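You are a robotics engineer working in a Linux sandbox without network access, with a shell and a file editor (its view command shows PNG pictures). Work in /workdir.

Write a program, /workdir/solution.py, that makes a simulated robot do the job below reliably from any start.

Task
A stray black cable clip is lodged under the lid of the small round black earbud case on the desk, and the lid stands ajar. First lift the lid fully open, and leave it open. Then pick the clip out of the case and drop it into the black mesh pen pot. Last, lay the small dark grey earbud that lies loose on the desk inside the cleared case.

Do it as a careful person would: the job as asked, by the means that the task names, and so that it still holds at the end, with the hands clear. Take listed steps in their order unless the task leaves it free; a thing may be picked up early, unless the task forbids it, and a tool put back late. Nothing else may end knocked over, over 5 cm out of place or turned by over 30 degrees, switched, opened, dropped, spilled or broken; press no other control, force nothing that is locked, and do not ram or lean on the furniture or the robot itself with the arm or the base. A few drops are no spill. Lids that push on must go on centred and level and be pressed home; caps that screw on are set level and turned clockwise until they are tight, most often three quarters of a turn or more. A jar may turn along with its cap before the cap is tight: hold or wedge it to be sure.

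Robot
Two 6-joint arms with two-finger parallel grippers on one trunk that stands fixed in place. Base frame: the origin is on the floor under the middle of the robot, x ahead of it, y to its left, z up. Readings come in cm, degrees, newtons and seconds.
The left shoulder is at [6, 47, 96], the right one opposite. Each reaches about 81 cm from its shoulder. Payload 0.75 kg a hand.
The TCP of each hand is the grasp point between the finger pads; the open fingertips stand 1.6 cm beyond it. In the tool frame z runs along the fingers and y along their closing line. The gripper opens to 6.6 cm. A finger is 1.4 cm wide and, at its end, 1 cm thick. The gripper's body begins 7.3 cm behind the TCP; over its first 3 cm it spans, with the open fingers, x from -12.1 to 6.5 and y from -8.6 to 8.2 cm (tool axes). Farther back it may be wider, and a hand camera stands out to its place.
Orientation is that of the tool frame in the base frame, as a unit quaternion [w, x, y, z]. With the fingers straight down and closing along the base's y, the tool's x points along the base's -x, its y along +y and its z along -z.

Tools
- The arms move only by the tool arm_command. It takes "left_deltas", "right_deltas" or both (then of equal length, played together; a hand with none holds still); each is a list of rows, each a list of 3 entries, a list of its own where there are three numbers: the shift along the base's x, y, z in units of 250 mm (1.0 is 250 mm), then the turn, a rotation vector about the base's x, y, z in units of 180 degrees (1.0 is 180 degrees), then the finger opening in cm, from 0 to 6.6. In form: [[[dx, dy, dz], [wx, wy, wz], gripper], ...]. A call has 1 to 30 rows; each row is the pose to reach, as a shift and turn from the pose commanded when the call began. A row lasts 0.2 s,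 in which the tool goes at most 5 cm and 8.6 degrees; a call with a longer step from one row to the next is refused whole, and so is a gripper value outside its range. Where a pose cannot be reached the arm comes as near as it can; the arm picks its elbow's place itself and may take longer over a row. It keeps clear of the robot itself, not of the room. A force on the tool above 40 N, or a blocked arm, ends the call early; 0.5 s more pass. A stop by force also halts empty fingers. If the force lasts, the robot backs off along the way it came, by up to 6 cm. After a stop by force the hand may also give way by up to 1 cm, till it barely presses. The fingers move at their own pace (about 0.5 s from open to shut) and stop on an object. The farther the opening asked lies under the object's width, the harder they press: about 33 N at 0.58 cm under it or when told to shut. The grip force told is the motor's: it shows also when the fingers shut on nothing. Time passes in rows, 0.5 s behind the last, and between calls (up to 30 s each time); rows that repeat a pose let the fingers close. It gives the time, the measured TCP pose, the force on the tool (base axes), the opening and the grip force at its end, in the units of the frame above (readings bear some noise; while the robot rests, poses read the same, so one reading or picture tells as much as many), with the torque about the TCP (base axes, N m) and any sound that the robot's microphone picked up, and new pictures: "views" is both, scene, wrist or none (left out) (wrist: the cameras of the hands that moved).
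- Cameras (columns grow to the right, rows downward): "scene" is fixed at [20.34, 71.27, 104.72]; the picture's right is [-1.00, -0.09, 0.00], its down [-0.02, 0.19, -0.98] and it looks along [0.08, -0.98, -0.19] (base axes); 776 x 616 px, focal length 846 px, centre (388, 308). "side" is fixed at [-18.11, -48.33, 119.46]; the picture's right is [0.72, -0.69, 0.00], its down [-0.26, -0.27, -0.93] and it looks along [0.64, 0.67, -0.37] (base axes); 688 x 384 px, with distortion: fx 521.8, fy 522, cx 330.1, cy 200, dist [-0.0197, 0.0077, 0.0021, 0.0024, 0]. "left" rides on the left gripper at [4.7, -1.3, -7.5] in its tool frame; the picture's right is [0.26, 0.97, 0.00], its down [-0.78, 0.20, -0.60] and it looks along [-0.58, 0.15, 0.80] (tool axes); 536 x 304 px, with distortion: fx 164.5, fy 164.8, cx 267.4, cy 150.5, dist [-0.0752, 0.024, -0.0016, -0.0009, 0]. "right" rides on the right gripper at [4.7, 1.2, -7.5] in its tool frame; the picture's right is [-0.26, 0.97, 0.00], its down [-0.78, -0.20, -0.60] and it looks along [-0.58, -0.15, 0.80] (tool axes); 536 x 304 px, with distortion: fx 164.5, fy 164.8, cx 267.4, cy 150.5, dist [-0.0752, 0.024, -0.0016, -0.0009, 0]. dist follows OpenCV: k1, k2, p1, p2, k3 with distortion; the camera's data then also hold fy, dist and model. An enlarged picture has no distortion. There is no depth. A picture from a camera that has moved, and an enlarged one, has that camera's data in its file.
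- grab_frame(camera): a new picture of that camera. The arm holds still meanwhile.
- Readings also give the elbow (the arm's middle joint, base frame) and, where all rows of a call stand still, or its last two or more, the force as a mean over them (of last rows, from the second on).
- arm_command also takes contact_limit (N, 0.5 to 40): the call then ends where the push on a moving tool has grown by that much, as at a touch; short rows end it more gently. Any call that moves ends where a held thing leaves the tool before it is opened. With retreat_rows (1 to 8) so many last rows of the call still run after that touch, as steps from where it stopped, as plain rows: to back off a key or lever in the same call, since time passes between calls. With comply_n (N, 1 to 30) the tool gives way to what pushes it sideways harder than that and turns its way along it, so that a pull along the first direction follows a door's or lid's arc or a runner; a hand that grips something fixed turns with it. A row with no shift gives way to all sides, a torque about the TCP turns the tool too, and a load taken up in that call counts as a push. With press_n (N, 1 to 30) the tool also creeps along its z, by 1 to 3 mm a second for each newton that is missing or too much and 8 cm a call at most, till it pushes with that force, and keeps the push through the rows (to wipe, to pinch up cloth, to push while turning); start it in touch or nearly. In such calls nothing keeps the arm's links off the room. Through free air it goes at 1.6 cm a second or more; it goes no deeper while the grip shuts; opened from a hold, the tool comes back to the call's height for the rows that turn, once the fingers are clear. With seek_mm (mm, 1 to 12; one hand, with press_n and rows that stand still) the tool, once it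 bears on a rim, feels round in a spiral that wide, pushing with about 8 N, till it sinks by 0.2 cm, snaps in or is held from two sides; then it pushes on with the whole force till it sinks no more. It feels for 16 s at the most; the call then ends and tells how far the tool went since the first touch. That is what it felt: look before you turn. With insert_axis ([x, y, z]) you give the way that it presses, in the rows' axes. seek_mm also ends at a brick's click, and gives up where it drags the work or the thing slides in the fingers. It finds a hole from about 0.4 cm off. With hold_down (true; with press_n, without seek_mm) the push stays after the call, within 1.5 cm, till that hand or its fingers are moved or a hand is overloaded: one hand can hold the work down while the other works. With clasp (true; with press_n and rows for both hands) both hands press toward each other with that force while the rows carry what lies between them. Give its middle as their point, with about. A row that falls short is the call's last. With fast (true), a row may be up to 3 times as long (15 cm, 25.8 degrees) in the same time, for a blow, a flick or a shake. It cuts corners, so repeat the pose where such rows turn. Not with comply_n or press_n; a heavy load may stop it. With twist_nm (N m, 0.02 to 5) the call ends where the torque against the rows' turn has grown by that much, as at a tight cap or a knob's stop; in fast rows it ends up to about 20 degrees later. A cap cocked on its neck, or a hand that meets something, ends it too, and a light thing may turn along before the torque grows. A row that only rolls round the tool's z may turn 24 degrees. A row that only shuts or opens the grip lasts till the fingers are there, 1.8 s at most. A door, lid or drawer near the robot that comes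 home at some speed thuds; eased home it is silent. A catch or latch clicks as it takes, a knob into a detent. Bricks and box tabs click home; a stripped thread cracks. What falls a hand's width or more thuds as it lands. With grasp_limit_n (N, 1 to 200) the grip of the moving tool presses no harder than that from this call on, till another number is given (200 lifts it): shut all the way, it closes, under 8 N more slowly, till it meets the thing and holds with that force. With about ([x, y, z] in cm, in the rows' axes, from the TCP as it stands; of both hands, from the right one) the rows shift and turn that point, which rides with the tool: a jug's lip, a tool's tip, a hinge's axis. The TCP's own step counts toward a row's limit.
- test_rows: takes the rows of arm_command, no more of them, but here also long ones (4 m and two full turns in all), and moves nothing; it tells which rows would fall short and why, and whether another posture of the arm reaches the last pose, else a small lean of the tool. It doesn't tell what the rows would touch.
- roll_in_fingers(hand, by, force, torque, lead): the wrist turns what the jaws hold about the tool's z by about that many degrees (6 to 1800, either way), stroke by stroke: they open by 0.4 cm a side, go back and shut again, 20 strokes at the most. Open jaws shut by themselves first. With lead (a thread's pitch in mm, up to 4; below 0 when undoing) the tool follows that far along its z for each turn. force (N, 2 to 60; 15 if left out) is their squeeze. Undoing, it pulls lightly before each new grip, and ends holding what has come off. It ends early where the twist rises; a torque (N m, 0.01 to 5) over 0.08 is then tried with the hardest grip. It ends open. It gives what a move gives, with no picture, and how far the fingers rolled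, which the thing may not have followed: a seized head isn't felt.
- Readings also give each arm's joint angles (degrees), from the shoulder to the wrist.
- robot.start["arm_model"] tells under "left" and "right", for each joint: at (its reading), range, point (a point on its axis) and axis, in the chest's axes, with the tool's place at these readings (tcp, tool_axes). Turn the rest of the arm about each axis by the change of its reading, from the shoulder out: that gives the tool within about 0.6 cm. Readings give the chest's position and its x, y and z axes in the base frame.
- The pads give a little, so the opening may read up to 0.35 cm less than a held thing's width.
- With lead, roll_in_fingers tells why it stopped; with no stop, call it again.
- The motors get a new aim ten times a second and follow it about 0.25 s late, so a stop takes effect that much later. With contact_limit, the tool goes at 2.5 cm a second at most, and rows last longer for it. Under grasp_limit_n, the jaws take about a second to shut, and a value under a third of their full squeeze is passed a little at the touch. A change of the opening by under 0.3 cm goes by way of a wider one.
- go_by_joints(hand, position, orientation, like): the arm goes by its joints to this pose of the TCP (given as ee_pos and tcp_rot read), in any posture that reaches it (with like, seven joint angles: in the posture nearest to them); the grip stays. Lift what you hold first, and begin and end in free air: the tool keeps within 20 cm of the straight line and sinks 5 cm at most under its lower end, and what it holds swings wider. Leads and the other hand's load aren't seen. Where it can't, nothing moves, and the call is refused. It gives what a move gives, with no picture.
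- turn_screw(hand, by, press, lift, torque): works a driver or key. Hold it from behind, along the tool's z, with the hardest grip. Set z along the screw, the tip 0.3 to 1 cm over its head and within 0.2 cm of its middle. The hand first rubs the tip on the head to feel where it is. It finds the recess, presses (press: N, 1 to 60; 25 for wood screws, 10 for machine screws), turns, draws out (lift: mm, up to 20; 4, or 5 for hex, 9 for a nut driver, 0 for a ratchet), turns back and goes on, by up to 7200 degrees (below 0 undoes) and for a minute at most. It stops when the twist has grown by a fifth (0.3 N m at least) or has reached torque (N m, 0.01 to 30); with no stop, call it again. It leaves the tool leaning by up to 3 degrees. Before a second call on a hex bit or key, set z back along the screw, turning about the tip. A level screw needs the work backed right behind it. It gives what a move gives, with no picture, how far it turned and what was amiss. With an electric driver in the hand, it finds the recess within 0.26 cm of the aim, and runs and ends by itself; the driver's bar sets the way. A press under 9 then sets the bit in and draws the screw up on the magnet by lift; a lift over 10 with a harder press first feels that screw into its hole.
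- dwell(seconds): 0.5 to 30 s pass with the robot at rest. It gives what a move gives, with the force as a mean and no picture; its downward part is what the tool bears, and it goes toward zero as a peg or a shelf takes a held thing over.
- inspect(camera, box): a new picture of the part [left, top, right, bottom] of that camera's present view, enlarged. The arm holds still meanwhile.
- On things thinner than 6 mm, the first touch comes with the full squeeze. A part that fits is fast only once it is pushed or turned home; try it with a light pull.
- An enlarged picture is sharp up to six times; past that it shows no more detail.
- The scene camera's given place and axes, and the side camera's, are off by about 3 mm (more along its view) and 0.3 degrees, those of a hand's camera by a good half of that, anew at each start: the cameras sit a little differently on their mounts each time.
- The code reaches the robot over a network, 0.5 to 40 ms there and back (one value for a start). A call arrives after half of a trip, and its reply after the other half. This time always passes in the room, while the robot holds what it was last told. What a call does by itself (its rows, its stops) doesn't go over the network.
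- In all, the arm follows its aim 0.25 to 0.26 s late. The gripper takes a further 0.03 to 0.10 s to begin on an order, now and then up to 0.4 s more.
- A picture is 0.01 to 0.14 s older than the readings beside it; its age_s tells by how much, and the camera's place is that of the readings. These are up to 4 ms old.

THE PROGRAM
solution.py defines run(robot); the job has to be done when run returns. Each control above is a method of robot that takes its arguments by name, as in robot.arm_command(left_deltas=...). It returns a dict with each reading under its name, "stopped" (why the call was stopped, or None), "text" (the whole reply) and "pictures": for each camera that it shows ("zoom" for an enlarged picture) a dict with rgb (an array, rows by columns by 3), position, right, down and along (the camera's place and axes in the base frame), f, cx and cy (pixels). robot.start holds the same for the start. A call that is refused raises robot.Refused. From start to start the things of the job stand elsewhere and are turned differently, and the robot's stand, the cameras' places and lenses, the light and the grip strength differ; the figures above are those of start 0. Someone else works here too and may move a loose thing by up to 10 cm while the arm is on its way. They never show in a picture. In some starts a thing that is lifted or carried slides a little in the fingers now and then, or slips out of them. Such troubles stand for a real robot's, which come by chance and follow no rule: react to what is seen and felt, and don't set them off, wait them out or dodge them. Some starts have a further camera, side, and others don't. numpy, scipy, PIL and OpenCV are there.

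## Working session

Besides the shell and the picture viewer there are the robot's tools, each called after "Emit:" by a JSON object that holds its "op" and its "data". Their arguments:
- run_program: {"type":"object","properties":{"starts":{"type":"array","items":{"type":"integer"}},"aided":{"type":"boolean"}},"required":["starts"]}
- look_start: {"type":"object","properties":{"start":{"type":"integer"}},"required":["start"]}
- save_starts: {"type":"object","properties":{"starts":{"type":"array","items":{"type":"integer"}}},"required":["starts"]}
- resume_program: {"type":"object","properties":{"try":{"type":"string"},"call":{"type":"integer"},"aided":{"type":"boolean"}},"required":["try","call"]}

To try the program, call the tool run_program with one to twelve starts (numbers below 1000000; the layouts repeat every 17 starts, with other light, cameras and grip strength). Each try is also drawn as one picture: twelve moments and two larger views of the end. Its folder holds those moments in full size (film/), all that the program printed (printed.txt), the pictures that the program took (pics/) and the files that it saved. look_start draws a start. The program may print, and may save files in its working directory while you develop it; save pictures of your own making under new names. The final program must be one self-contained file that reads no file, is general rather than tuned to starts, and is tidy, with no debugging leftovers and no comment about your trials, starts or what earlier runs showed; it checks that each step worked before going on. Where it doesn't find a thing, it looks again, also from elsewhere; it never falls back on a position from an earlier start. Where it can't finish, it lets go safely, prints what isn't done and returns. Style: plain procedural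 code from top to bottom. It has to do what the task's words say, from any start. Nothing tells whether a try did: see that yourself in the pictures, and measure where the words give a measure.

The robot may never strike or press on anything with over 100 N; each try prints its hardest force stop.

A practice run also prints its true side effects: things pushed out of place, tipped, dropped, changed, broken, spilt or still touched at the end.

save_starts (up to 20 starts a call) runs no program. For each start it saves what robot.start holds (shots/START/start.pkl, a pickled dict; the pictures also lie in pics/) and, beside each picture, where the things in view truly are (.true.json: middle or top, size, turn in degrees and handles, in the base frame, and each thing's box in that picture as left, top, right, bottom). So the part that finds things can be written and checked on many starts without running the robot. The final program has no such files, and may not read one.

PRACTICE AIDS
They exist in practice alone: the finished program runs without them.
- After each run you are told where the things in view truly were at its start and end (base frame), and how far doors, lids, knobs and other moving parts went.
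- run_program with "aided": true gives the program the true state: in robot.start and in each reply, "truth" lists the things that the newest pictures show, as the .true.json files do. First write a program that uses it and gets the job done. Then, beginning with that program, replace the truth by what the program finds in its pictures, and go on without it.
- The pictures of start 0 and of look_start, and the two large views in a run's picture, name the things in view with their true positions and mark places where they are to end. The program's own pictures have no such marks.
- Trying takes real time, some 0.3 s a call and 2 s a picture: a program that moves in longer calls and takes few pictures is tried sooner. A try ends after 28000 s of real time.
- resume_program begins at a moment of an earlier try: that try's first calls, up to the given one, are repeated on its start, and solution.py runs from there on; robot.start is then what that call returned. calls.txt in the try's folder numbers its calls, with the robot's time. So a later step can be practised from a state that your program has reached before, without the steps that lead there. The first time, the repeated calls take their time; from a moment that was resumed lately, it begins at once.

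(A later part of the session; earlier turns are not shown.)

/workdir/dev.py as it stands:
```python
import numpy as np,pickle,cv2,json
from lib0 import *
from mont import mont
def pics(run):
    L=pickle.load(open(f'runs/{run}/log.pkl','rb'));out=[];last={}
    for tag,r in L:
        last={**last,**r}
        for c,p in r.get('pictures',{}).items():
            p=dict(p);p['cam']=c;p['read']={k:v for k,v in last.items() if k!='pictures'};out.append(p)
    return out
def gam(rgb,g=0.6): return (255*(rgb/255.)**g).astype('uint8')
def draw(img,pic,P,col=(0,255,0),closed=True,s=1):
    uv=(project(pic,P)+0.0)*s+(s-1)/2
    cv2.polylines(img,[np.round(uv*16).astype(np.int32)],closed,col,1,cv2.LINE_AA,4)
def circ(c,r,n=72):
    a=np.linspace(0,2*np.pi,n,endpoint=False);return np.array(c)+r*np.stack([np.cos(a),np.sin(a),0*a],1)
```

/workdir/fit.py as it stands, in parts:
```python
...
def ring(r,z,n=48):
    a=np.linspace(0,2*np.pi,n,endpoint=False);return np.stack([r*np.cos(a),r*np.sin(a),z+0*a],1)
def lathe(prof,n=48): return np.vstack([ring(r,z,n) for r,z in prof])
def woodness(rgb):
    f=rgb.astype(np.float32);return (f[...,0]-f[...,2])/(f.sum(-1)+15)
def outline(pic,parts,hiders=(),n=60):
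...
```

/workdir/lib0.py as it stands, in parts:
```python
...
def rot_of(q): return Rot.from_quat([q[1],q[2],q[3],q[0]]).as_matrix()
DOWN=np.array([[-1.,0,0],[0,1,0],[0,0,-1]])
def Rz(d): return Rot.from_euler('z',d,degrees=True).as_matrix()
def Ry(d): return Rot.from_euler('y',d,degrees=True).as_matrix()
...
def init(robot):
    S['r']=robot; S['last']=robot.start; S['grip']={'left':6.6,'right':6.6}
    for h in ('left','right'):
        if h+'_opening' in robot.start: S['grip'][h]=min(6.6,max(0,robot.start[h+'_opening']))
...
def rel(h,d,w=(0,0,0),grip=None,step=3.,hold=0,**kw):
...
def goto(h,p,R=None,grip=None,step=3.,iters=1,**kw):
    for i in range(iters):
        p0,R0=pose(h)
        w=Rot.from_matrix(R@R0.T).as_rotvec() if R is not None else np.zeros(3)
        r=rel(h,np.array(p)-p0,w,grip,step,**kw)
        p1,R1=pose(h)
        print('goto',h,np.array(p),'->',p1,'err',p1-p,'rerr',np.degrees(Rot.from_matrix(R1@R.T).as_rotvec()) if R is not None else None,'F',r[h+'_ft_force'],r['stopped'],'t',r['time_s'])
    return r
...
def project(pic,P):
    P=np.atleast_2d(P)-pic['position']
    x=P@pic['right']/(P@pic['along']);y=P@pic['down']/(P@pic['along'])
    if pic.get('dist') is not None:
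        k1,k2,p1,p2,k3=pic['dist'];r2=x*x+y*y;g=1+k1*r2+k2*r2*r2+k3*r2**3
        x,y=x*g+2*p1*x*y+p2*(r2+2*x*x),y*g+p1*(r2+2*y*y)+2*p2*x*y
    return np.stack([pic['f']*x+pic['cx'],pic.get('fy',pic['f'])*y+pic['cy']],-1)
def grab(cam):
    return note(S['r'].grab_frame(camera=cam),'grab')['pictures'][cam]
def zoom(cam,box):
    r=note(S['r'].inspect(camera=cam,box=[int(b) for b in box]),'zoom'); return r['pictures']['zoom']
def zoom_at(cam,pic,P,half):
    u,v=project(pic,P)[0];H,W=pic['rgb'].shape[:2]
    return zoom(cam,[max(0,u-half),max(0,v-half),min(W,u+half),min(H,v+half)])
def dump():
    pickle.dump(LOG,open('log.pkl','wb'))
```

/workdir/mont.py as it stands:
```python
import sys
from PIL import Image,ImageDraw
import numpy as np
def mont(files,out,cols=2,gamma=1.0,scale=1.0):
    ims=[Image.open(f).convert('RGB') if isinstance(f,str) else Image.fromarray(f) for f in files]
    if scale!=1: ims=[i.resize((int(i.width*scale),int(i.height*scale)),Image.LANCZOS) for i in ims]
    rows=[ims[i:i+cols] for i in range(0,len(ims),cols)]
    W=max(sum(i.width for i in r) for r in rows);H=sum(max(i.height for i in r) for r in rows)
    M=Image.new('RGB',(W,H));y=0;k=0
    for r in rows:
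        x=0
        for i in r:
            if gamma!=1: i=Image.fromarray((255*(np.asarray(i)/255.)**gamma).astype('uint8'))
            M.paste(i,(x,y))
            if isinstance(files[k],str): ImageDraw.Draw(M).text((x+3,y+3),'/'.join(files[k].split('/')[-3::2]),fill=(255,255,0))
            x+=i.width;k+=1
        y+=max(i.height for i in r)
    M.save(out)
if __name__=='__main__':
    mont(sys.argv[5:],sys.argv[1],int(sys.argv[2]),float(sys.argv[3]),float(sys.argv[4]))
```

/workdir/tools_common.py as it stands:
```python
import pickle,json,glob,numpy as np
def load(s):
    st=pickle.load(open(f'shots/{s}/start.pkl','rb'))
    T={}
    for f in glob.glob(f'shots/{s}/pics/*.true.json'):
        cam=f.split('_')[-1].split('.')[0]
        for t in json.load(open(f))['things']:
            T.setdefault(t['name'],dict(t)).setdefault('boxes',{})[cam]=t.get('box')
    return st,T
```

View /tmp/a.png

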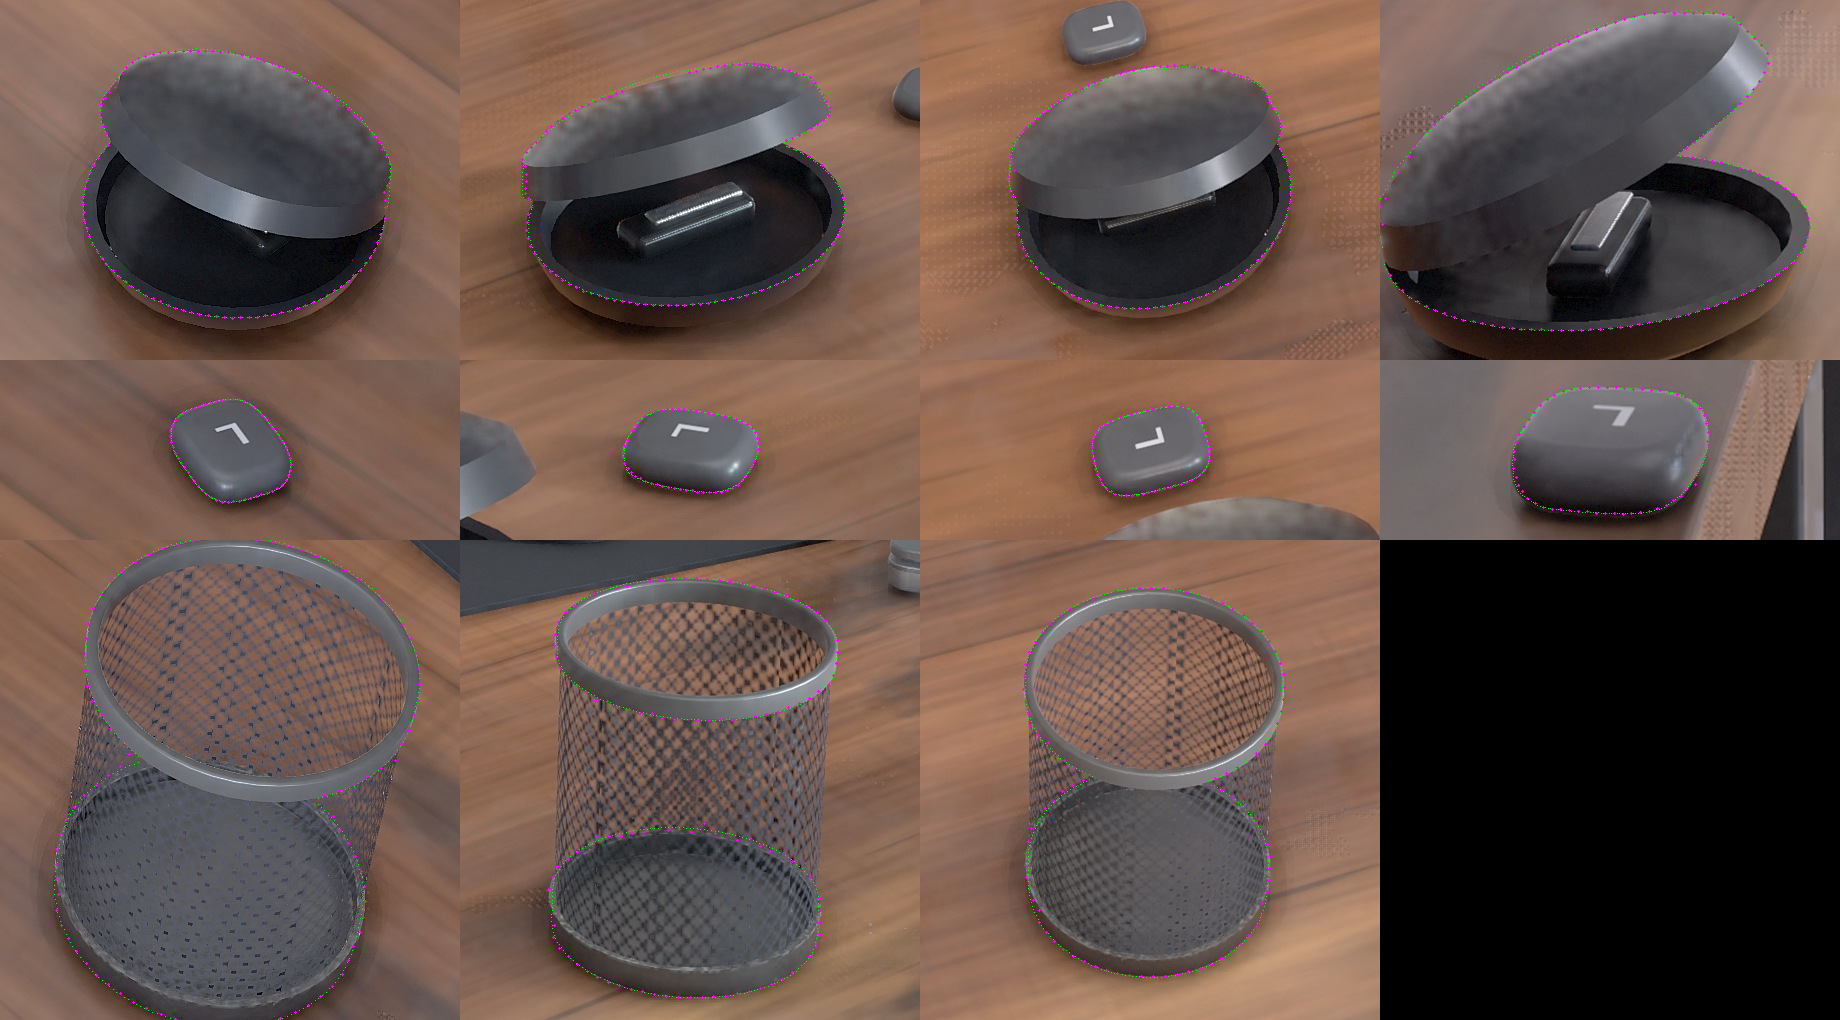

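```bash
cd /workdir
cat > /tmp/ba.py <<'E'
from dev import *;from fit import *;from kin import *
import sys
from scipy.sparse import lil_matrix
LID=lathe([(3.48,0),(3.29,.68),(2.9,.98),(2,1.38),(1,1.56),(0.05,1.64)])
def bud(a=.89,b=1.09,h=.42,e1=.6,e2=.63):
    t=np.linspace(0,2*np.pi,40,endpoint=False);P=[]
    for u in np.radians([-80,-60,-40,-20,-8,0,8,20,40,60,80]):
        k=np.cos(u)**e2;z=h*(np.sign(u)*abs(np.sin(u))**e2)
        P.append(np.stack([a*k*np.sign(np.cos(t))*abs(np.cos(t))**e1,b*k*np.sign(np.sin(t))*abs(np.sin(t))**e1,z+0*t],1))
    return np.vstack(P)
for run in ('005_start2','005_start12','005_start14'):
    P=pics(run);T={t['name']:t for p in P for t in p['read']['truth']};P=P[3:]
    med=np.median([p['rgb'] for p in P],0);dev=np.median([np.abs(p['rgb']-med).max(2) for p in P],0)
    wm=np.percentile([woodness(p['rgb']) for p in P],85,axis=0)
    mask=np.ones(med.shape[:2],np.uint8)*255
    cv2.fillPoly(mask,[np.array([(0,75),(225,88),(225,125),(140,280),(100,304),(0,304)]),np.array([(310,115),(335,115),(536,185),(536,304),(325,304)])],0)
    sift=cv2.SIFT_create(contrastThreshold=.012);F=[]
    for p in P:
        g=cv2.resize(cv2.cvtColor(gam(p['rgb']),cv2.COLOR_RGB2GRAY),None,fx=2,fy=2,interpolation=cv2.INTER_CUBIC)
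        k,d=sift.detectAndCompute(g,cv2.resize(mask,None,fx=2,fy=2));uv=(np.array([a.pt for a in k])-.5-.25)/2
        K=np.array([[p['f'],0,p['cx']],[0,p['fy'],p['cy']],[0,0,1]])
        F.append((cv2.undistortPoints(uv[:,None],K,p['dist'])[:,0],d))
    par={}
    def find(a):
        while par.setdefault(a,a)!=a:a=par[a]
        return a
    bf=cv2.BFMatcher()
    for i in range(len(P)):
        for j in range(i):
            if not(j in(0,1,12) or i-j<3):continue
            m=[a for a,b in bf.knnMatch(F[i][1],F[j][1],k=2) if a.distance<.7*b.distance]
            if len(m)<15:continue
            a=F[i][0][[x.queryIdx for x in m]];b=F[j][0][[x.trainIdx for x in m]]
            E,ok=cv2.findEssentialMat(a,b,np.eye(3),cv2.RANSAC,.999,.8/165)
            for x,o in zip(m,ok[:,0]):
                if o:par[find((i,x.queryIdx))]=find((j,x.trainIdx))
    tr={}
    for a in list(par):tr.setdefault(find(a),[]).append(a)
    tr=[t for t in tr.values() if len(t)>=6 and len({a[0] for a in t})==len(t)]
    Rc=np.array([np.stack([p['right'],p['down'],p['along']],1) for p in P]);pc=np.array([p['position'] for p in P]);tcp=np.array([p['read']['left_ee_pos'] for p in P])
    X=[];t2=[]
    for t in tr:
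        A=np.zeros((3,3));b=np.zeros(3)
        for i,k in t:
            d=Rc[i]@np.r_[F[i][0][k],1];d/=np.linalg.norm(d);Q=np.eye(3)-np.outer(d,d);A+=Q;b+=Q@pc[i]
        x=np.linalg.solve(A,b)
        if all(5<(x-pc[i])@Rc[i][:,2]<120 for i,k in t):X.append(x);t2.append(t)
    X=np.array(X);ci=np.array([i for t in t2 for i,k in t]);pi=np.array([n for n,t in enumerate(t2) for a in t]);ob=np.array([F[i][0][k] for t in t2 for i,k in t]);n=len(P)
    def poses(e):
        dR=Rot.from_rotvec(np.radians(e[:,:3])).as_matrix();return dR@Rc,tcp+e[:,3:]+np.einsum('nij,nj->ni',dR,pc-tcp)
    def res(x):
        e=x[:6*n].reshape(n,6);R,c=poses(e);Y=np.einsum('nji,nj->ni',R[ci],x[6*n:].reshape(-1,3)[pi]-c[ci])
        return np.r_[((Y[:,:2]/Y[:,2:]-ob)*165).ravel(),(e*[.002,.002,.002,.2,.2,.2]).ravel()]
    sp=lil_matrix((2*len(ci)+6*n,6*n+X.size),dtype=int)
    for m in range(len(ci)): sp[2*m:2*m+2,6*ci[m]:6*ci[m]+6]=1;sp[2*m:2*m+2,6*n+3*pi[m]:6*n+3*pi[m]+3]=1
    for m in range(6*n):sp[2*len(ci)+m,m]=1
    from scipy.optimize._numdiff import approx_derivative,group_columns
    from scipy.sparse import diags,identity;from scipy.sparse.linalg import spsolve
    x=np.r_[np.zeros(6*n),X.ravel()];gr=group_columns(sp)
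    for it in range(25):
        r=res(x);J=approx_derivative(res,x,sparsity=(sp,gr));w=1/(1+(r/max(.4,5*.7**it))**2);H=(J.T@diags(w)@J).tocsc()
        x=x-spsolve(H+1e-4*diags(H.diagonal())*.7**it+1e-6*identity(len(x)),J.T@(w*r))
    R,c=poses(x[:6*n].reshape(n,6));print(run,len(X),np.median(abs(res(x))))
    C=np.array(T['earbud case']['centre'])-[0,0,.6];B=bud()@Rz(T['left earbud']['yaw']).T+np.array(T['left earbud']['centre'])+[0,0,.05];Pt=np.array(T['pen pot']['centre'])-[0,0,4.9]
    for p in P:p['soft']=cv2.GaussianBlur(p['rgb'].astype(np.float32),(0,0),.5)
    def sim(y):
        Q=Rot.from_rotvec(np.radians(y[:3])).as_matrix();m=c.mean(0);return Q@R,(c-m)@Q.T*(1+y[6])+m+y[3:6]
    def fun(y):
        R2,c2=sim(y);o=[]
        for i,p in enumerate(P):
            q=dict(p,position=c2[i],right=R2[i][:,0],down=R2[i][:,1],along=R2[i][:,2])
            for parts,cen in (([ring(3.49,1.24)+C,(LID-[3.4,0,0])@Ry(24.8).T+C+[3.4,0,1.3]],C),([B],B.mean(0)),([lathe([(4.03,0),(4.03,1.1)])+Pt],Pt)):
                u,v=project(p,cen)[0]
                if 30<u<506 and 15<v<290 and mask[int(v),int(u)] and (cen-p['position'])@p['along']>5:o.append((q,parts,[]))
        return o
    y,r,M=fit(fun,np.zeros(7),[1,1,1,1,1,1,.02],[10,8,5,3,2,2],n=16,h=2);print('sim',y,np.median(abs(np.concatenate(r))))
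    R2,c2=sim(y);rows=[]
    for i,p in enumerate(P):
        dR=R2[i]@Rc[i].T;e=np.degrees(Rot.from_matrix(dR).as_rotvec());dp=c2[i]-dR@(pc[i]-tcp[i])-tcp[i]
        Rt=rot_of(p['read']['left_tcp_rot']);print(i,tcp[i].round(0),'rot',e,'tool',Rt.T@e,'dp',dp,(ci==i).sum())
        rows.append((p['read'],e,dp))
    pickle.dump(rows,open(f'/tmp/{run}.pkl','wb'))
E
python3 < /tmp/ba.py
```

```text
005_start2 136 0.1478083277513258
sim [-2.92  0.74  3.4   0.75  0.12  0.04 -0.01] 0.11038079334068585
0 [43.  1. 96.] rot [0.61 0.78 5.98] tool [-1.6   0.77 -5.79] dp [ 0.61  0.08 -0.05] 80
1 [43.  0. 90.] rot [0.62 0.84 6.05] tool [-1.55  1.05 -5.85] dp [ 0.62  0.16 -0.02] 93
2 [44.  0. 93.] rot [0.42 0.91 5.97] tool [-1.5   0.87 -5.8 ] dp [ 0.63  0.1  -0.07] 62
3 [44.  0. 90.] rot [0.61 0.84 6.09] tool [-1.54  1.03 -5.89] dp [ 0.63  0.17 -0.09] 77
4 [40.  0. 92.] rot [0.71 0.77 6.25] tool [-1.81  0.76 -6.03] dp [ 0.71 -0.02 -0.16] 56
5 [43.  0. 94.] rot [0.23 1.17 5.98] tool [-1.37  1.01 -5.85] dp [0.64 0.14 0.03] 79
6 [44.  4. 90.] rot [0.52 0.87 6.05] tool [-1.42  1.   -5.88] dp [0.62 0.16 0.07] 48
7 [44.  0. 94.] rot [0.4  1.1  6.03] tool [-1.56  0.96 -5.86] dp [ 0.68  0.08 -0.06] 79
8 [44. -1. 93.] rot [0.36 1.11 5.99] tool [-1.47  1.   -5.83] dp [ 0.65  0.13 -0.03] 74
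9 [43.  0. 90.] rot [0.54 1.05 6.02] tool [-1.45  1.22 -5.84] dp [0.63 0.17 0.02] 79
10 [43.  0. 89.] rot [0.5  0.92 6.04] tool [-1.54  0.92 -5.86] dp [ 0.6   0.16 -0.1 ] 75
11 [44.  0. 94.] rot [0.33 1.17 6.  ] tool [-1.51  0.99 -5.85] dp [ 0.67  0.1  -0.12] 73
12 [43.  3. 94.] rot [1.48 0.83 6.02] tool [-1.51  0.85 -6.01] dp [ 0.6   0.1  -0.01] 75
13 [44.  3. 92.] rot [-1.03  0.96  5.65] tool [-1.27  1.1  -5.58] dp [0.69 0.16 0.14] 48
14 [43.  3. 95.] rot [1.51 0.94 6.  ] tool [-1.47  0.79 -6.03] dp [ 0.63  0.12 -0.02] 67
15 [43.  3. 92.] rot [1.51 2.11 5.82] tool [-1.36  0.73 -6.18] dp [ 0.55  0.19 -0.16] 51
16 [44.  3. 95.] rot [1.28 0.86 5.85] tool [-1.33  0.88 -5.83] dp [0.56 0.21 0.03] 68
17 [43.  3. 93.] rot [1.96 1.59 6.29] tool [-0.78  2.38 -6.3 ] dp [ 0.83 -0.1   0.24] 32
18 [43.  3. 95.] rot [1.95 0.71 6.4 ] tool [-2.23 -0.21 -6.35] dp [ 0.46  0.   -0.06] 31
19 [37.  0. 90.] rot [-2.81  0.72  4.65] tool [-1.16  0.82 -5.29] dp [0.6  0.22 0.24] 22
20 [43.  6. 97.] rot [3.75 0.4  5.93] tool [-0.46  3.53 -6.06] dp [ 0.68 -1.26 -0.32] 12
21 [44.  6. 94.] rot [1.49 0.68 5.95] tool [-1.44  0.88 -5.93] dp [0.62 0.16 0.06] 49
22 [43.  8. 94.] rot [-32.45   2.35   8.9 ] tool [ 2.99 32.51 -8.46] dp [-1.   10.38 -2.44] 3
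23 [44.  1. 94.] rot [0.69 0.98 6.11] tool [-1.49  0.8  -5.99] dp [ 0.61  0.11 -0.06] 72
005_start12 216 0.14427129620124657
sim [-1.3   0.3   0.86  0.11 -0.51  0.09  0.02] 0.09757128237059545
0 [45. 14. 96.] rot [ 3.71 -4.64  0.81] tool [-3.8  -4.63 -0.2 ] dp [ 0.02 -0.53  0.12] 130
1 [46. 12. 93.] rot [ 3.55 -4.59  0.48] tool [-3.56 -4.6   0.22] dp [ 0.05 -0.61  0.1 ] 167
2 [49. 13. 91.] rot [ 3.78 -4.53  0.65] tool [-3.84 -4.52 -0.02] dp [ 0.   -0.61  0.1 ] 77
3 [46. 13. 90.] rot [ 3.65 -4.59  0.21] tool [-3.65 -4.58  0.25] dp [ 0.13 -0.58  0.05] 108
4 [41. 13. 92.] rot [ 3.27 -4.56  0.08] tool [-3.26 -4.55  0.48] dp [ 0.16 -0.63  0.06] 93
5 [45. 13. 93.] rot [ 3.53 -4.58  0.41] tool [-3.51 -4.6   0.39] dp [-0.01 -0.61  0.04] 131
6 [45. 17. 90.] rot [ 3.75 -4.27 -0.04] tool [-3.72 -4.28  0.5 ] dp [ 0.11 -0.57  0.14] 96
7 [45. 13. 93.] rot [ 3.56 -4.49  0.44] tool [-3.59 -4.46  0.38] dp [ 0.03 -0.58  0.07] 138
8 [45.  9. 92.] rot [ 3.41 -4.8   0.75] tool [-3.49 -4.8  -0.14] dp [ 0.07 -0.56 -0.  ] 101
9 [45. 13. 90.] rot [ 3.6  -4.62  0.25] tool [-3.6  -4.62  0.19] dp [ 0.11 -0.57  0.08] 125
10 [45. 13. 89.] rot [ 3.6  -4.43  0.01] tool [-3.55 -4.43  0.59] dp [ 0.09 -0.63  0.06] 107
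11 [45. 13. 91.] rot [ 3.63 -4.57  0.29] tool [-3.61 -4.58  0.29] dp [ 0.1  -0.59  0.02] 127
12 [45. 16. 94.] rot [ 4.54 -4.41  0.94] tool [-4.54 -4.43 -0.87] dp [ 0.03 -0.45 -0.13] 102
13 [46. 16. 94.] rot [ 2.62 -4.27 -0.47] tool [-2.2  -4.25  1.54] dp [-0.03 -0.95  0.48] 61
14 [45. 16. 96.] rot [ 5.06 -4.44  1.39] tool [-4.79 -4.5  -2.  ] dp [-0.03 -0.34 -0.31] 41
15 [45. 16. 92.] rot [ 5.04 -3.34  0.43] tool [-5.02 -3.39  0.21] dp [-0.19 -0.36 -0.56] 59
16 [45. 16. 96.] rot [ 4.19 -5.38  1.25] tool [-4.29 -4.91 -2.34] dp [ 0.06 -0.57  0.16] 70
17 [45. 16. 92.] rot [ 4.74 -4.87  0.81] tool [-6.51 -1.86 -1.04] dp [ 0.03 -0.43 -0.31] 36
18 [45. 16. 94.] rot [ 3.91 -4.33  0.59] tool [-1.26 -5.68 -0.77] dp [ 0.04 -0.14  0.06] 29
19 [40. 13. 93.] rot [ 0.65 -3.99 -2.34] tool [ 1.13 -3.96  2.21] dp [-0.4  -1.77  0.71] 15
20 [45. 19. 96.] rot [ 4.17 -5.13  1.1 ] tool [-5.86  3.04 -1.12] dp [-0.35 -0.32 -0.61] 7
21 [45. 19. 95.] rot [ 4.68 -4.24  0.87] tool [-4.71 -4.19 -0.92] dp [ 0.04 -0.41  0.  ] 65
22 [45. 21. 93.] rot [5.6  1.19 0.98] tool [-2.21 -5.25 -1.14] dp [ 1.5  -0.48  0.26] 5
23 [45. 13. 93.] rot [ 3.85 -4.44  0.64] tool [-3.83 -4.5   0.01] dp [ 0.07 -0.54 -0.03] 113
005_start14 114 0.13140413244403848
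sim [ 2.52  0.27 -1.68 -0.11 -0.45  0.34  0.01] 0.09613470788557164
0 [40. 21. 96.] rot [0.53 2.5  3.66] tool [-1.16  2.53 -3.5 ] dp [-0.18 -0.31  0.42] 78
1 [41. 21. 93.] rot [0.57 2.41 3.78] tool [-1.24  2.4  -3.63] dp [-0.13 -0.28  0.31] 89
2 [44. 21. 91.] rot [0.56 2.25 3.77] tool [-1.2   2.23 -3.63] dp [-0.17 -0.3   0.2 ] 48
3 [41. 21. 91.] rot [0.67 2.27 3.97] tool [-1.23  2.35 -3.78] dp [-0.13 -0.27  0.18] 64
4 [37. 21. 92.] rot [0.57 2.49 3.92] tool [-1.27  2.51 -3.74] dp [-0.18 -0.29  0.4 ] 44
5 [40. 21. 93.] rot [0.52 2.5  3.73] tool [-1.24  2.42 -3.61] dp [-0.22 -0.3   0.32] 84
6 [41. 25. 91.] rot [0.57 2.28 3.79] tool [-1.15  2.32 -3.63] dp [-0.25 -0.2   0.31] 56
7 [40. 21. 93.] rot [0.5  2.55 3.76] tool [-1.21  2.52 -3.63] dp [-0.16 -0.26  0.34] 81
8 [40. 17. 92.] rot [0.66 2.31 3.78] tool [-1.31  2.31 -3.61] dp [-0.18 -0.24  0.13] 58
9 [41. 21. 91.] rot [0.72 2.23 3.84] tool [-1.29  2.32 -3.63] dp [-0.19 -0.3   0.21] 70
10 [41. 21. 89.] rot [0.65 2.35 3.91] tool [-1.32  2.34 -3.74] dp [-0.18 -0.19  0.24] 55
11 [40. 21. 91.] rot [0.62 2.36 3.86] tool [-1.26  2.38 -3.68] dp [-0.16 -0.23  0.22] 68
12 [41. 24. 94.] rot [0.94 2.43 3.47] tool [-0.97  2.41 -3.47] dp [-0.14 -0.41  0.45] 51
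13 [41. 24. 94.] rot [-0.15  2.4   4.09] tool [-1.56  2.39 -3.79] dp [-0.01 -0.19  0.23] 37
14 [40. 24. 95.] rot [1.33 2.55 3.33] tool [-0.86  2.49 -3.52] dp [-0.06 -0.49  0.67] 28
15 [41. 24. 93.] rot [0.92 3.19 3.26] tool [-0.82  2.31 -3.96] dp [-0.03 -0.46  0.58] 29
16 [40. 24. 95.] rot [0.92 1.8  3.67] tool [-0.95  2.61 -3.13] dp [-0.18 -0.37  0.55] 48
17 [40. 24. 93.] rot [1.2  2.26 3.55] tool [ 0.18  2.58 -3.53] dp [-0.19 -0.27  0.5 ] 22
18 [40. 24. 94.] rot [0.67 2.48 3.52] tool [-1.87  1.96 -3.42] dp [-0.05 -0.42  0.57] 19
19 [35. 21. 93.] rot [-1.04  1.35  3.91] tool [-2.01  1.29 -3.53] dp [0.07 0.35 0.12] 15
20 [40. 27. 96.] rot [0.55 2.45 4.27] tool [ 2.22  0.86 -4.34] dp [ 0.21 -0.31  0.4 ] 2
21 [41. 27. 95.] rot [0.61 2.9  3.49] tool [-0.56  2.93 -3.47] dp [ 0.04 -0.32  0.86] 32
22 [41. 29. 94.] rot [ 2.52  0.27 -1.68] tool [-0.68 -2.48  1.62] dp [ 0.13 -0.34  0.66] 0
23 [41. 21. 93.] rot [0.54 2.61 3.74] tool [-1.17  2.5  -3.67] dp [-0.14 -0.32  0.37] 75
```

```bash
cd /workdir; cat > /tmp/t2.py <<'E'
from dev import *;from kin import *
from scipy.optimize import least_squares
for run,s in (('005_start2',2),('005_start12',12),('005_start14',14)):
    rows=pickle.load(open(f'/tmp/{run}.pkl','rb'));A=Arm(pickle.load(open(f'shots/{s}/start.pkl','rb')),'left')
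    use=[i for i in range(24) if i not in (19,20,22)]
    Q=[A.ik(np.array(r['left_ee_pos']),rot_of(r['left_tcp_rot']),np.radians(r['left_joint angles'])[J6]) for r,e,dp in rows]
    def res(x,idx=use,pr=True):
        o=[]
        for i in idx:
            p0,R0,_=A.fk(Q[i]);p,R,_=A.fk(Q[i]+np.radians(x[:6]))
            dR=Rot.from_rotvec(np.radians(x[9:12])).as_matrix()
            e=np.degrees(Rot.from_matrix(dR@R@R0.T).as_rotvec());dp=dR@(p-[43,15,92])+[43,15,92]+R@x[6:9]-p0+x[12:15]
            o.append(np.r_[e-rows[i][1],(dp-rows[i][2])*3])
        return np.r_[np.ravel(o),x[:6]*.02,x[6:9]*1.5,x[9:12]*.4,x[12:]*2] if pr else np.array(o)/[1,1,1,3,3,3]
    x=least_squares(res,np.zeros(15),loss='soft_l1',f_scale=.2).x
    print(run,'joints',x[:6],'tool',x[6:9],'gauge',x[9:]);print(res(x,range(24),False)[[0,2,4,6,12,13,14,15,16,17,18,19]])
E
python3 < /tmp/t2.py
```

```text
005_start2 joints [-0.17 -0.15 -0.32  0.03  0.47  5.47] tool [-0.29  0.19  0.05] gauge [ 1.41  0.97  0.41  0.17 -0.24  0.01]
[[-0.09  0.15  0.05  0.05 -0.01  0.01]
 [ 0.01  0.06  0.05 -0.    0.05 -0.  ]
 [-0.24  0.16 -0.21 -0.06  0.1   0.17]
 [ 0.1  -0.08  0.   -0.03 -0.01 -0.02]
 [-0.06  0.07  0.03  0.02  0.   -0.  ]
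 [ 0.3  -0.21  0.14 -0.05 -0.04 -0.05]
 [-0.03  0.11  0.03  0.01 -0.04 -0.  ]
 [ 0.05  0.05  0.02  0.06 -0.1   0.08]
 [ 0.11  0.05  0.2   0.07 -0.13 -0.04]
 [-0.42 -0.75 -0.25 -0.16  0.06 -0.26]
 [-0.63  0.14 -0.35  0.04  0.18  0.05]
 [ 0.36 -0.06  0.24  0.06 -0.13 -0.01]]
005_start12 joints [ 2.36  0.15  0.04 -5.02 -0.39  3.18] tool [-0.2  -0.02  0.09] gauge [ 0.9  -0.97  0.88 -0.02 -0.01 -0.01]
[[-0.03 -0.01  0.    0.02 -0.06 -0.04]
 [ 0.01  0.02  0.    0.04  0.02  0.03]
 [ 0.03 -0.15  0.   -0.05  0.02 -0.04]
 [ 0.05 -0.07  0.01 -0.    0.03 -0.04]
 [-0.03  0.09  0.    0.01  0.05  0.01]
 [ 0.03 -0.19  0.05 -0.01 -0.04 -0.03]
 [ 0.06  0.23 -0.01 -0.    0.01 -0.02]
 [-0.18  0.15 -0.08  0.    0.05  0.07]
 [ 0.03  0.01  0.    0.04  0.05  0.03]
 [-0.19  0.43 -0.08  0.02 -0.02  0.18]
 [ 0.57 -0.18  0.26  0.02 -0.15 -0.12]
 [-0.09 -0.35 -0.   -0.03 -0.04 -0.02]]
005_start14 joints [-0.24  0.8  -1.46  1.36  1.79  3.21] tool [ 0.16 -0.06 -0.1 ] gauge [ 1.25  0.86 -0.34  0.01  0.01  0.02]
[[ 0.   -0.06  0.01  0.04 -0.05 -0.08]
 [-0.06  0.19 -0.   -0.01  0.04  0.01]
 [ 0.13 -0.11 -0.03  0.02  0.03 -0.01]
 [-0.02  0.07  0.07  0.14 -0.07  0.09]
 [-0.09  0.08  0.05  0.02  0.01  0.04]
 [ 0.07 -0.19 -0.07  0.01  0.    0.04]
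 [-0.12  0.   -0.06 -0.04  0.06 -0.07]
 [-0.29  0.03 -0.14 -0.01  0.04  0.02]
 [ 0.07 -0.1   0.05 -0.01 -0.   -0.12]
 [-0.24  0.16  0.02  0.04 -0.01 -0.  ]
 [ 0.26 -0.13  0.08 -0.03 -0.03 -0.09]
 [ 0.2  -0.36  0.36  0.2  -0.29  0.24]]
```

```bash
cd /workdir
cat lib0.py > solution.py; cat >> solution.py <<'E'
def run(robot):
    import builtins
    globals()['print']=lambda *a:None
    init(robot); st=robot.start;sc=st['pictures']['scene']
    rel('right',[-5,-15,5])
    T=np.array([32,10,92.])
    for yaw in (0,-90):
        goto('left',T,Rz(yaw)@DOWN,iters=2)
        zoom_at('scene',sc,T+[0,0,10],250)
        zoom_at('scene',sc,T+[0,0,3],90)
    goto('left',[36,22,84],Ry(10)@DOWN)
    for g in (6.6,2.4,0):
        rel('left',[0,0,0],grip=g,hold=2)
        grab('left');zoom('left',[190,60,350,150])
    dump()
E
```

```text
(no output)
```

Emit:
{"op": "run_program", "data": {"starts": [0]}}

```text
start 0: the program ran to its end; ended at 15 s after 19 calls; force stops 0; side effects: none; picture: runs/006_start0/film.png
truly, at the start (base frame, cm): earbud case lid middle [38.8, 10.0, 78.8], turned to 24.8 degrees (shut 0.0, open 100.0); cable clip middle [38.1, 10.0, 76.4], turned -90.0 degrees; pen pot middle [39.7, -10.9, 80.2], turned -82.0 degrees; left earbud middle [31.0, -9.4, 75.6], turned -5.0 degrees; earbud case well top [38.1, 10.0, 76.1], turned -100.0 degrees; earbud case middle [38.1, 10.0, 75.9], turned -90.0 degrees; bench side speaker power button middle [62.2, -27.1, 96.8], slid to -0.0 (shut 0.0, open 0.2); bench side speaker level knob middle [56.1, -41.2, 97.0], turned to 135.0 degrees (shut 0.0, open 270.0)
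truly, at the end (base frame, cm): earbud case lid middle [38.8, 10.0, 78.8], turned to 24.8 degrees (shut 0.0, open 100.0); cable clip middle [38.1, 10.0, 76.4], turned -90.0 degrees; pen pot middle [39.7, -10.9, 80.2], turned -82.0 degrees; left earbud middle [31.0, -9.4, 75.6], turned -5.0 degrees; earbud case well top [38.1, 10.0, 76.1], turned -100.0 degrees; earbud case middle [38.1, 10.0, 75.9], turned -90.0 degrees; clear pen middle [62.7, 29.8, 76.3], turned -68.0 degrees; sticky note pad middle [64.6, 21.8, 75.7], turned -87.0 degrees; laptop second ctrl key middle [52.8, 46.9, 76.6], slid to -0.0 (shut 0.0, open 0.1); laptop fn key middle [50.6, 49.4, 76.6], slid to -0.0 (shut 0.0, open 0.1); red video plug middle [59.6, 42.2, 76.0], turned 42.0 degrees; laptop second shift key middle [53.7, 48.7, 76.6], slid to -0.0 (shut 0.0, open 0.1); laptop second alt key middle [48.7, 51.5, 76.6], slid to -0.0 (shut 0.0, open 0.1); laptop slash key middle [51.4, 51.3, 76.6], slid to -0.0 (shut 0.0, open 0.1); laptop enter key middle [55.4, 49.6, 76.6], slid to -0.0 (shut 0.0, open 0.1); laptop full stop key middle [50.1, 52.7, 76.6], slid to -0.0 (shut 0.0, open 0.1)
truly, parts that move: earbud case lid turns from 0 (shut) to 100 (open) degrees: 24.8 at the start, 24.8 to 24.8 on the way, 24.8 at the end; bench side speaker power button slides from 0 (shut) to 2 (open) mm: -0 at the start, -0 to -0 on the way, -0 at the end; bench side speaker level knob turns from 0 (shut) to 270 (open) degrees: 135 at the start, 135 to 135 on the way, 135 at the end; grey laptop lid turns from 0 (shut) to 105 (open) degrees: -0 at the start, -0 to -0 on the way, -0 at the end; volume knob turns from 0 (shut) to 270 (open) degrees: 0 at the start, 0 to 0 on the way, 0 at the end; mic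 gain knob turns from 0 (shut) to 270 (open) degrees: 0 at the start, 0 to 0 on the way, 0 at the end; line gain knob turns from 0 (shut) to 270 (open) degrees: 0 at the start, 0 to 0 on the way, 0 at the end; laptop second ctrl key slides from 0 (shut) to 1 (open) mm: -0 at the start, -0 to -0 on the way, -0 at the end
```

```bash
cd /workdir; cat > /tmp/t3.py <<'E'
from dev import *
P=pics('006_start0');out=[]
for i,(ax,cor) in zip((0,2,1,3),((0,0),(1,0),(0,0),(1,0))):
    p=P[i];R=rot_of(p['read']['left_tcp_rot']);t=np.array(p['read']['left_ee_pos'])
    # rectify onto tool plane through tcp
    big=i in(0,2);s=25 if big else 60
    a=np.arange(-15,12,1/s) if big else np.arange(-6,6,1/s);z=np.arange(-21,3,1/s) if big else np.arange(-8,2.5,1/s)
    A,Z=np.meshgrid(a,z);X=np.zeros(A.shape+(3,));X[...,ax]=A;X[...,2]=Z
    uv=project(p,X.reshape(-1,3)@R.T+t).reshape(A.shape+(2,)).astype(np.float32)
    im=cv2.remap(gam(p['rgb'],.5),uv,None,cv2.INTER_LINEAR)
    st=2 if big else 1
    for k in range(-14,12,st):
        x=int((k-a[0])*s);cv2.line(im,(x,0),(x,8),(255,255,0));cv2.putText(im,str(k),(x-5,20),0,.4,(255,255,0))
        for m in range(-20,3,st): cv2.circle(im,(x,int((m-z[0])*s)),1,(0,255,0) if k and m else (255,0,0),-1)
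    for m in range(-20,3,st): cv2.putText(im,str(m),(0,int((m-z[0])*s)+4),0,.4,(255,255,0))
    out.append(im)
mont(out,'/tmp/a.png',2)
out=[]
for p in P[4:]:
    im=gam(p['rgb']).copy();R=rot_of(p['read']['left_tcp_rot']);t=np.array(p['read']['left_ee_pos']);g=p['read']['left_opening']/2
    for s in(-1,1):
        draw(im,p,np.array([[-.7,g*s,1.6],[.7,g*s,1.6]])@R.T+t,(0,255,255))
    out.append(im);print(g*2,R.T@(p['position']-t))
mont(out[0::2]+out[1::2],'/tmp/b.png',3)
E
python3 < /tmp/t3.py
```

```text
6.6 [ 4.74 -1.33 -7.55]
6.6 [ 4.74 -1.33 -7.55]
2.41 [ 4.73 -1.34 -7.54]
2.41 [ 4.73 -1.34 -7.54]
0.02 [ 4.72 -1.35 -7.56]
0.02 [ 4.72 -1.35 -7.56]
```

View /tmp/a.png

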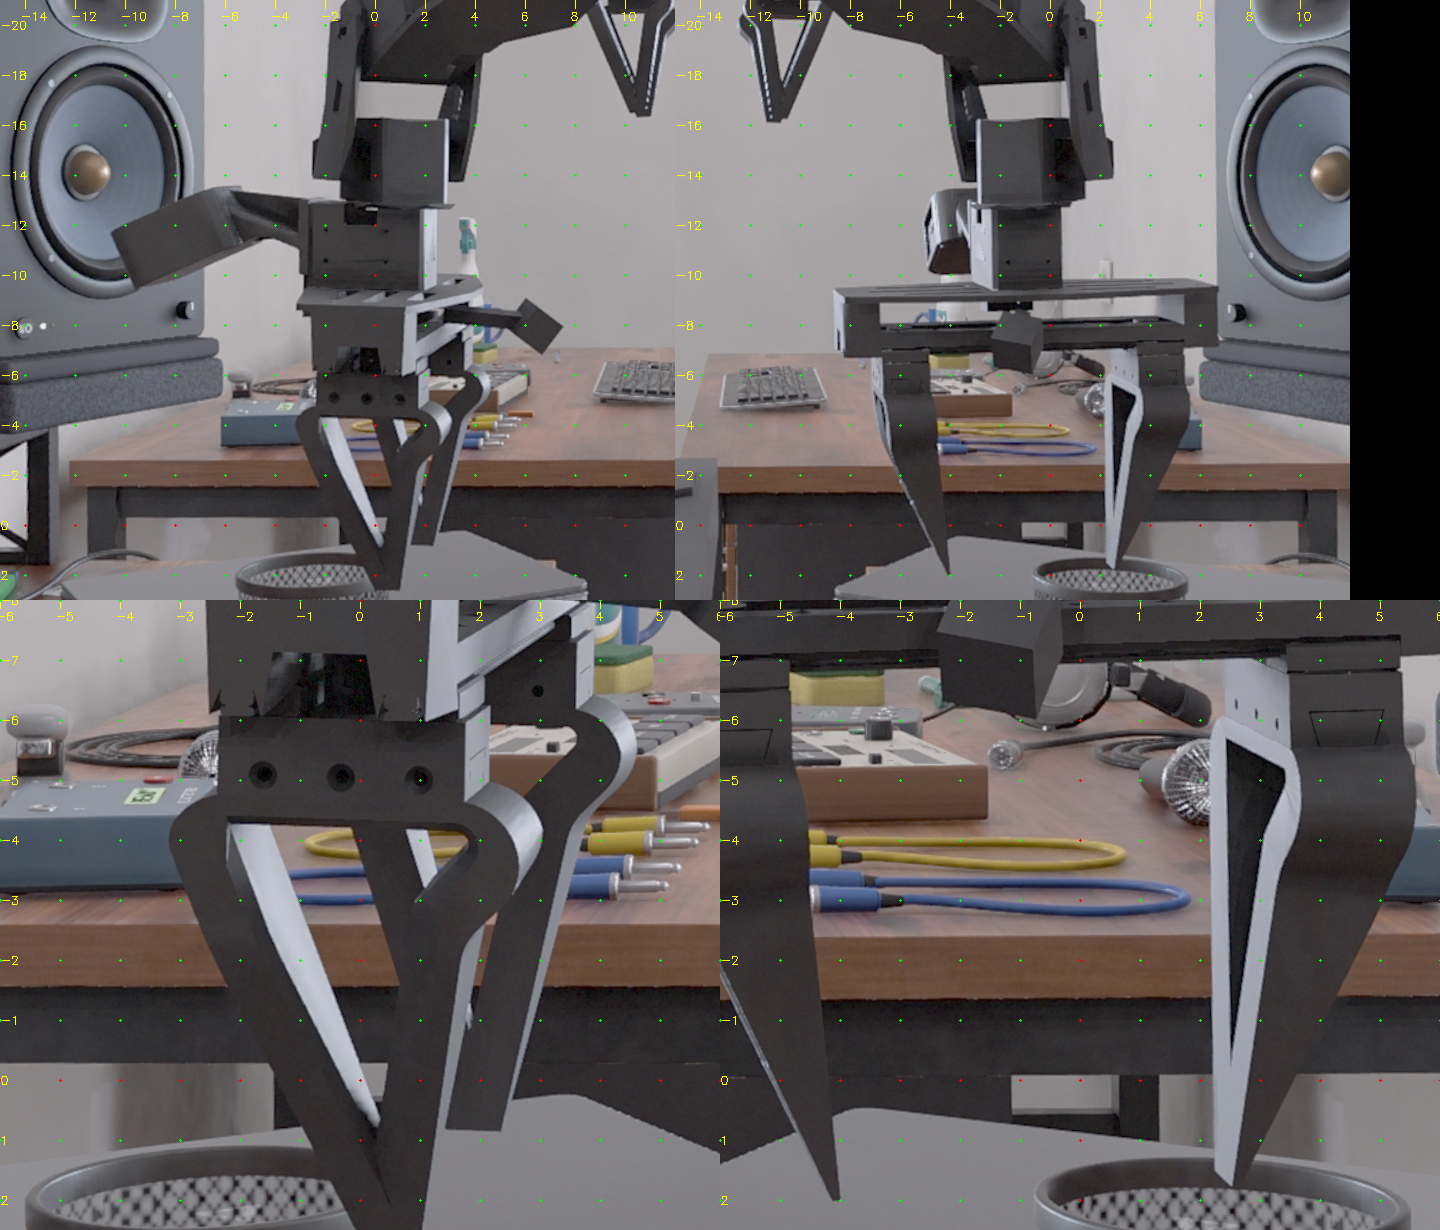

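View /tmp/b.png

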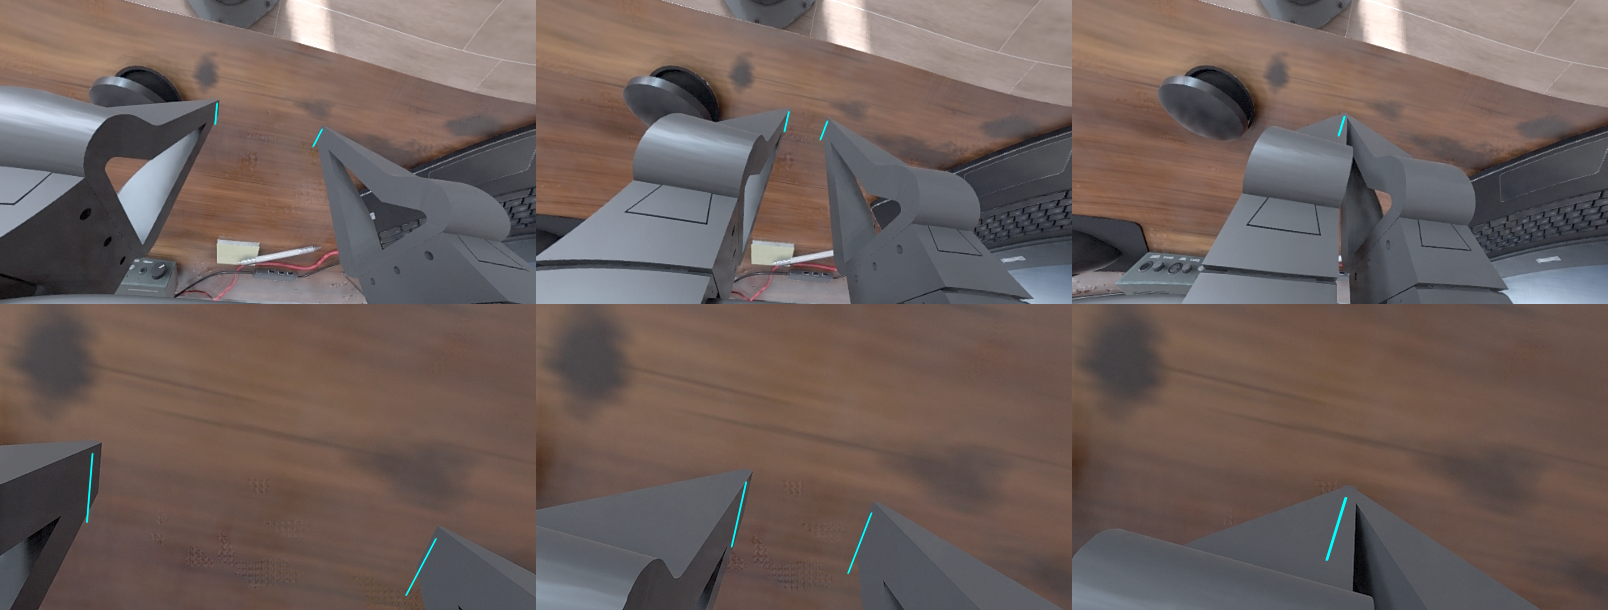

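```bash
cd /workdir; cat > /tmp/t4.py <<'E'
from dev import *;from fit import *
P=pics('006_start0')[5::2]
for p in P:p['soft']=cv2.GaussianBlur(p['rgb'].astype(np.float32),(0,0),.7)
def wedge(x,g,s):
    w,t0,a,b,t1,gap=x[3:9]
    return np.array([[u,s*(g+gap+v),z] for z,us,vs in((1.6,(-w/2,w/2),(0,t0)),(-1.4,(-a,b),(0,t1))) for u in us for v in vs])
def fun(x,PP=P[:2]):
    o=[]
    for p in PP:
        R=rot_of(p['read']['left_tcp_rot']);t=np.array(p['read']['left_ee_pos']);g=p['read']['left_opening']/2
        o.append((dict(p,position=p['position']+R@x[:3]),[wedge(x,g,s)@R.T+t for s in(-1,1)],[]))
    return o
x,r,M=fit(fun,[0,0,0,1.0,.1,1.8,1.0,1.3,0],[.5,.5,.5,.2,.1,.3,.3,.3,.05],[20,20,10,5,3,3],n=100)
print(x,[np.median(abs(a)) for a in r]);out=[]
for k,(p,parts,hid) in enumerate(fun(x,P)):
    im=gam(p['rgb']).copy();U=outline(p,parts,hid,200)[4]
    for u in U: cv2.circle(im,tuple(np.round(u).astype(int)),0,(0,255,0),-1)
    if k<2:
      for u in M[k][4]: cv2.circle(im,tuple(np.round(u).astype(int)),1,(255,0,255),-1)
    out.append(im)
mont(out,'/tmp/a.png',3)
from tools_common import load
sh=x[3:];A=[]
for s in range(17):
    st,T=load(s)
    for h in('left','right'):
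        p=st['pictures'][h];R=rot_of(st[h+'_tcp_rot']);t=np.array(st[h+'_ee_pos']);p['soft']=cv2.GaussianBlur(p['rgb'].astype(np.float32),(0,0),.5)
        f=lambda y:[(dict(p,position=p['position']+R@y),[wedge(np.r_[y,sh],3.3,s)@R.T+t for s in(-1,1)],[])]
        y,r,M=fit(f,[0,0,0],[.3]*3,[8,6,4,2,2],n=40,h=2);A.append(y)
        if s in(0,5,13):print(s,h,y,len(r[0]),np.median(abs(r[0])),R.T@(p['position']-t),p['f'],p['cx'])
A=np.array(A);print(np.median(A[0::2],0),A[0::2].std(0),np.median(A[1::2],0),A[1::2].std(0))
E
python3 < /tmp/t4.py
cat > /tmp/t5.py <<'E'
from dev import *;from kin import *
st=pickle.load(open('shots/0/start.pkl','rb'));A=Arm(st,'left')
D=pickle.load(open('runs/004_start0/servo.pkl','rb'));D=[d for d in D if d[0]=='rand']
Q=np.array([A.ik(np.array(r['left_ee_pos']),rot_of(r['left_tcp_rot']),np.radians(r['left_joint angles'])[J6]) for _,_,_,r in D])
from scipy.optimize import least_squares
def e(x):
    dR=Rot.from_rotvec(np.radians(x[3:6])).as_matrix()
    return np.degrees(np.array([A.ik(cp+x[:3],cR@dR,q) for (_,cp,cR,r),q in zip(D,Q)])-Q)[1:]
dq=np.degrees(np.diff(Q,axis=0));w=abs(dq)>3
f=lambda x:np.r_[((e(x)-np.sign(dq)*x[6:12]-x[12:18])*w).ravel(),x[12:18]*.3]
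x=least_squares(f,np.zeros(18),loss='soft_l1',f_scale=.2).x;print(x[:6],'half band',x[6:12],'bias',x[12:],'rms',f(x)[:-6].reshape(-1,6).std(0))
E
python3 < /tmp/t5.py
```

```text
[-0.24 -0.06 -0.48  1.08  0.03  0.79  1.17  1.29  0.02] [np.float64(0.34817366617299667), np.float64(0.12313456842114485)]
0 left [-0.16 -0.01 -0.59] 42 0.21904005600387647 [ 4.71 -1.34 -7.57] 164.5 267.4
0 right [-0.52 -0.01  0.22] 33 0.08886474083642083 [ 4.69  1.26 -7.45] 164.5 267.4
5 left [-1.35 -0.41  2.01] 32 0.27940441013864165 [ 4.76 -1.27 -7.55] 164.5 267.4
5 right [-0.24 -0.09  0.03] 40 0.07853489344577261 [ 4.68  1.23 -7.49] 164.5 267.4
13 left [-0.24  0.15 -0.34] 25 0.1476659427411393 [ 4.81 -1.22 -7.58] 164.5 267.4
13 right [-0.34  0.11 -0.01] 35 0.09471456670648892 [ 4.72  1.22 -7.47] 164.5 267.4
[-0.4   0.03 -0.02] [0.59 0.29 1.39] [-0.35 -0.01 -0.09] [0.16 0.11 0.17]
[-0.17  0.12  0.61  0.69 -0.53  0.05] half band [0.31 1.11 0.65 0.42 0.42 0.36] bias [ 0.04 -1.24 -0.16  0.03  0.02 -0.  ] rms [0.11 0.26 0.36 0.18 0.28 0.27]
```

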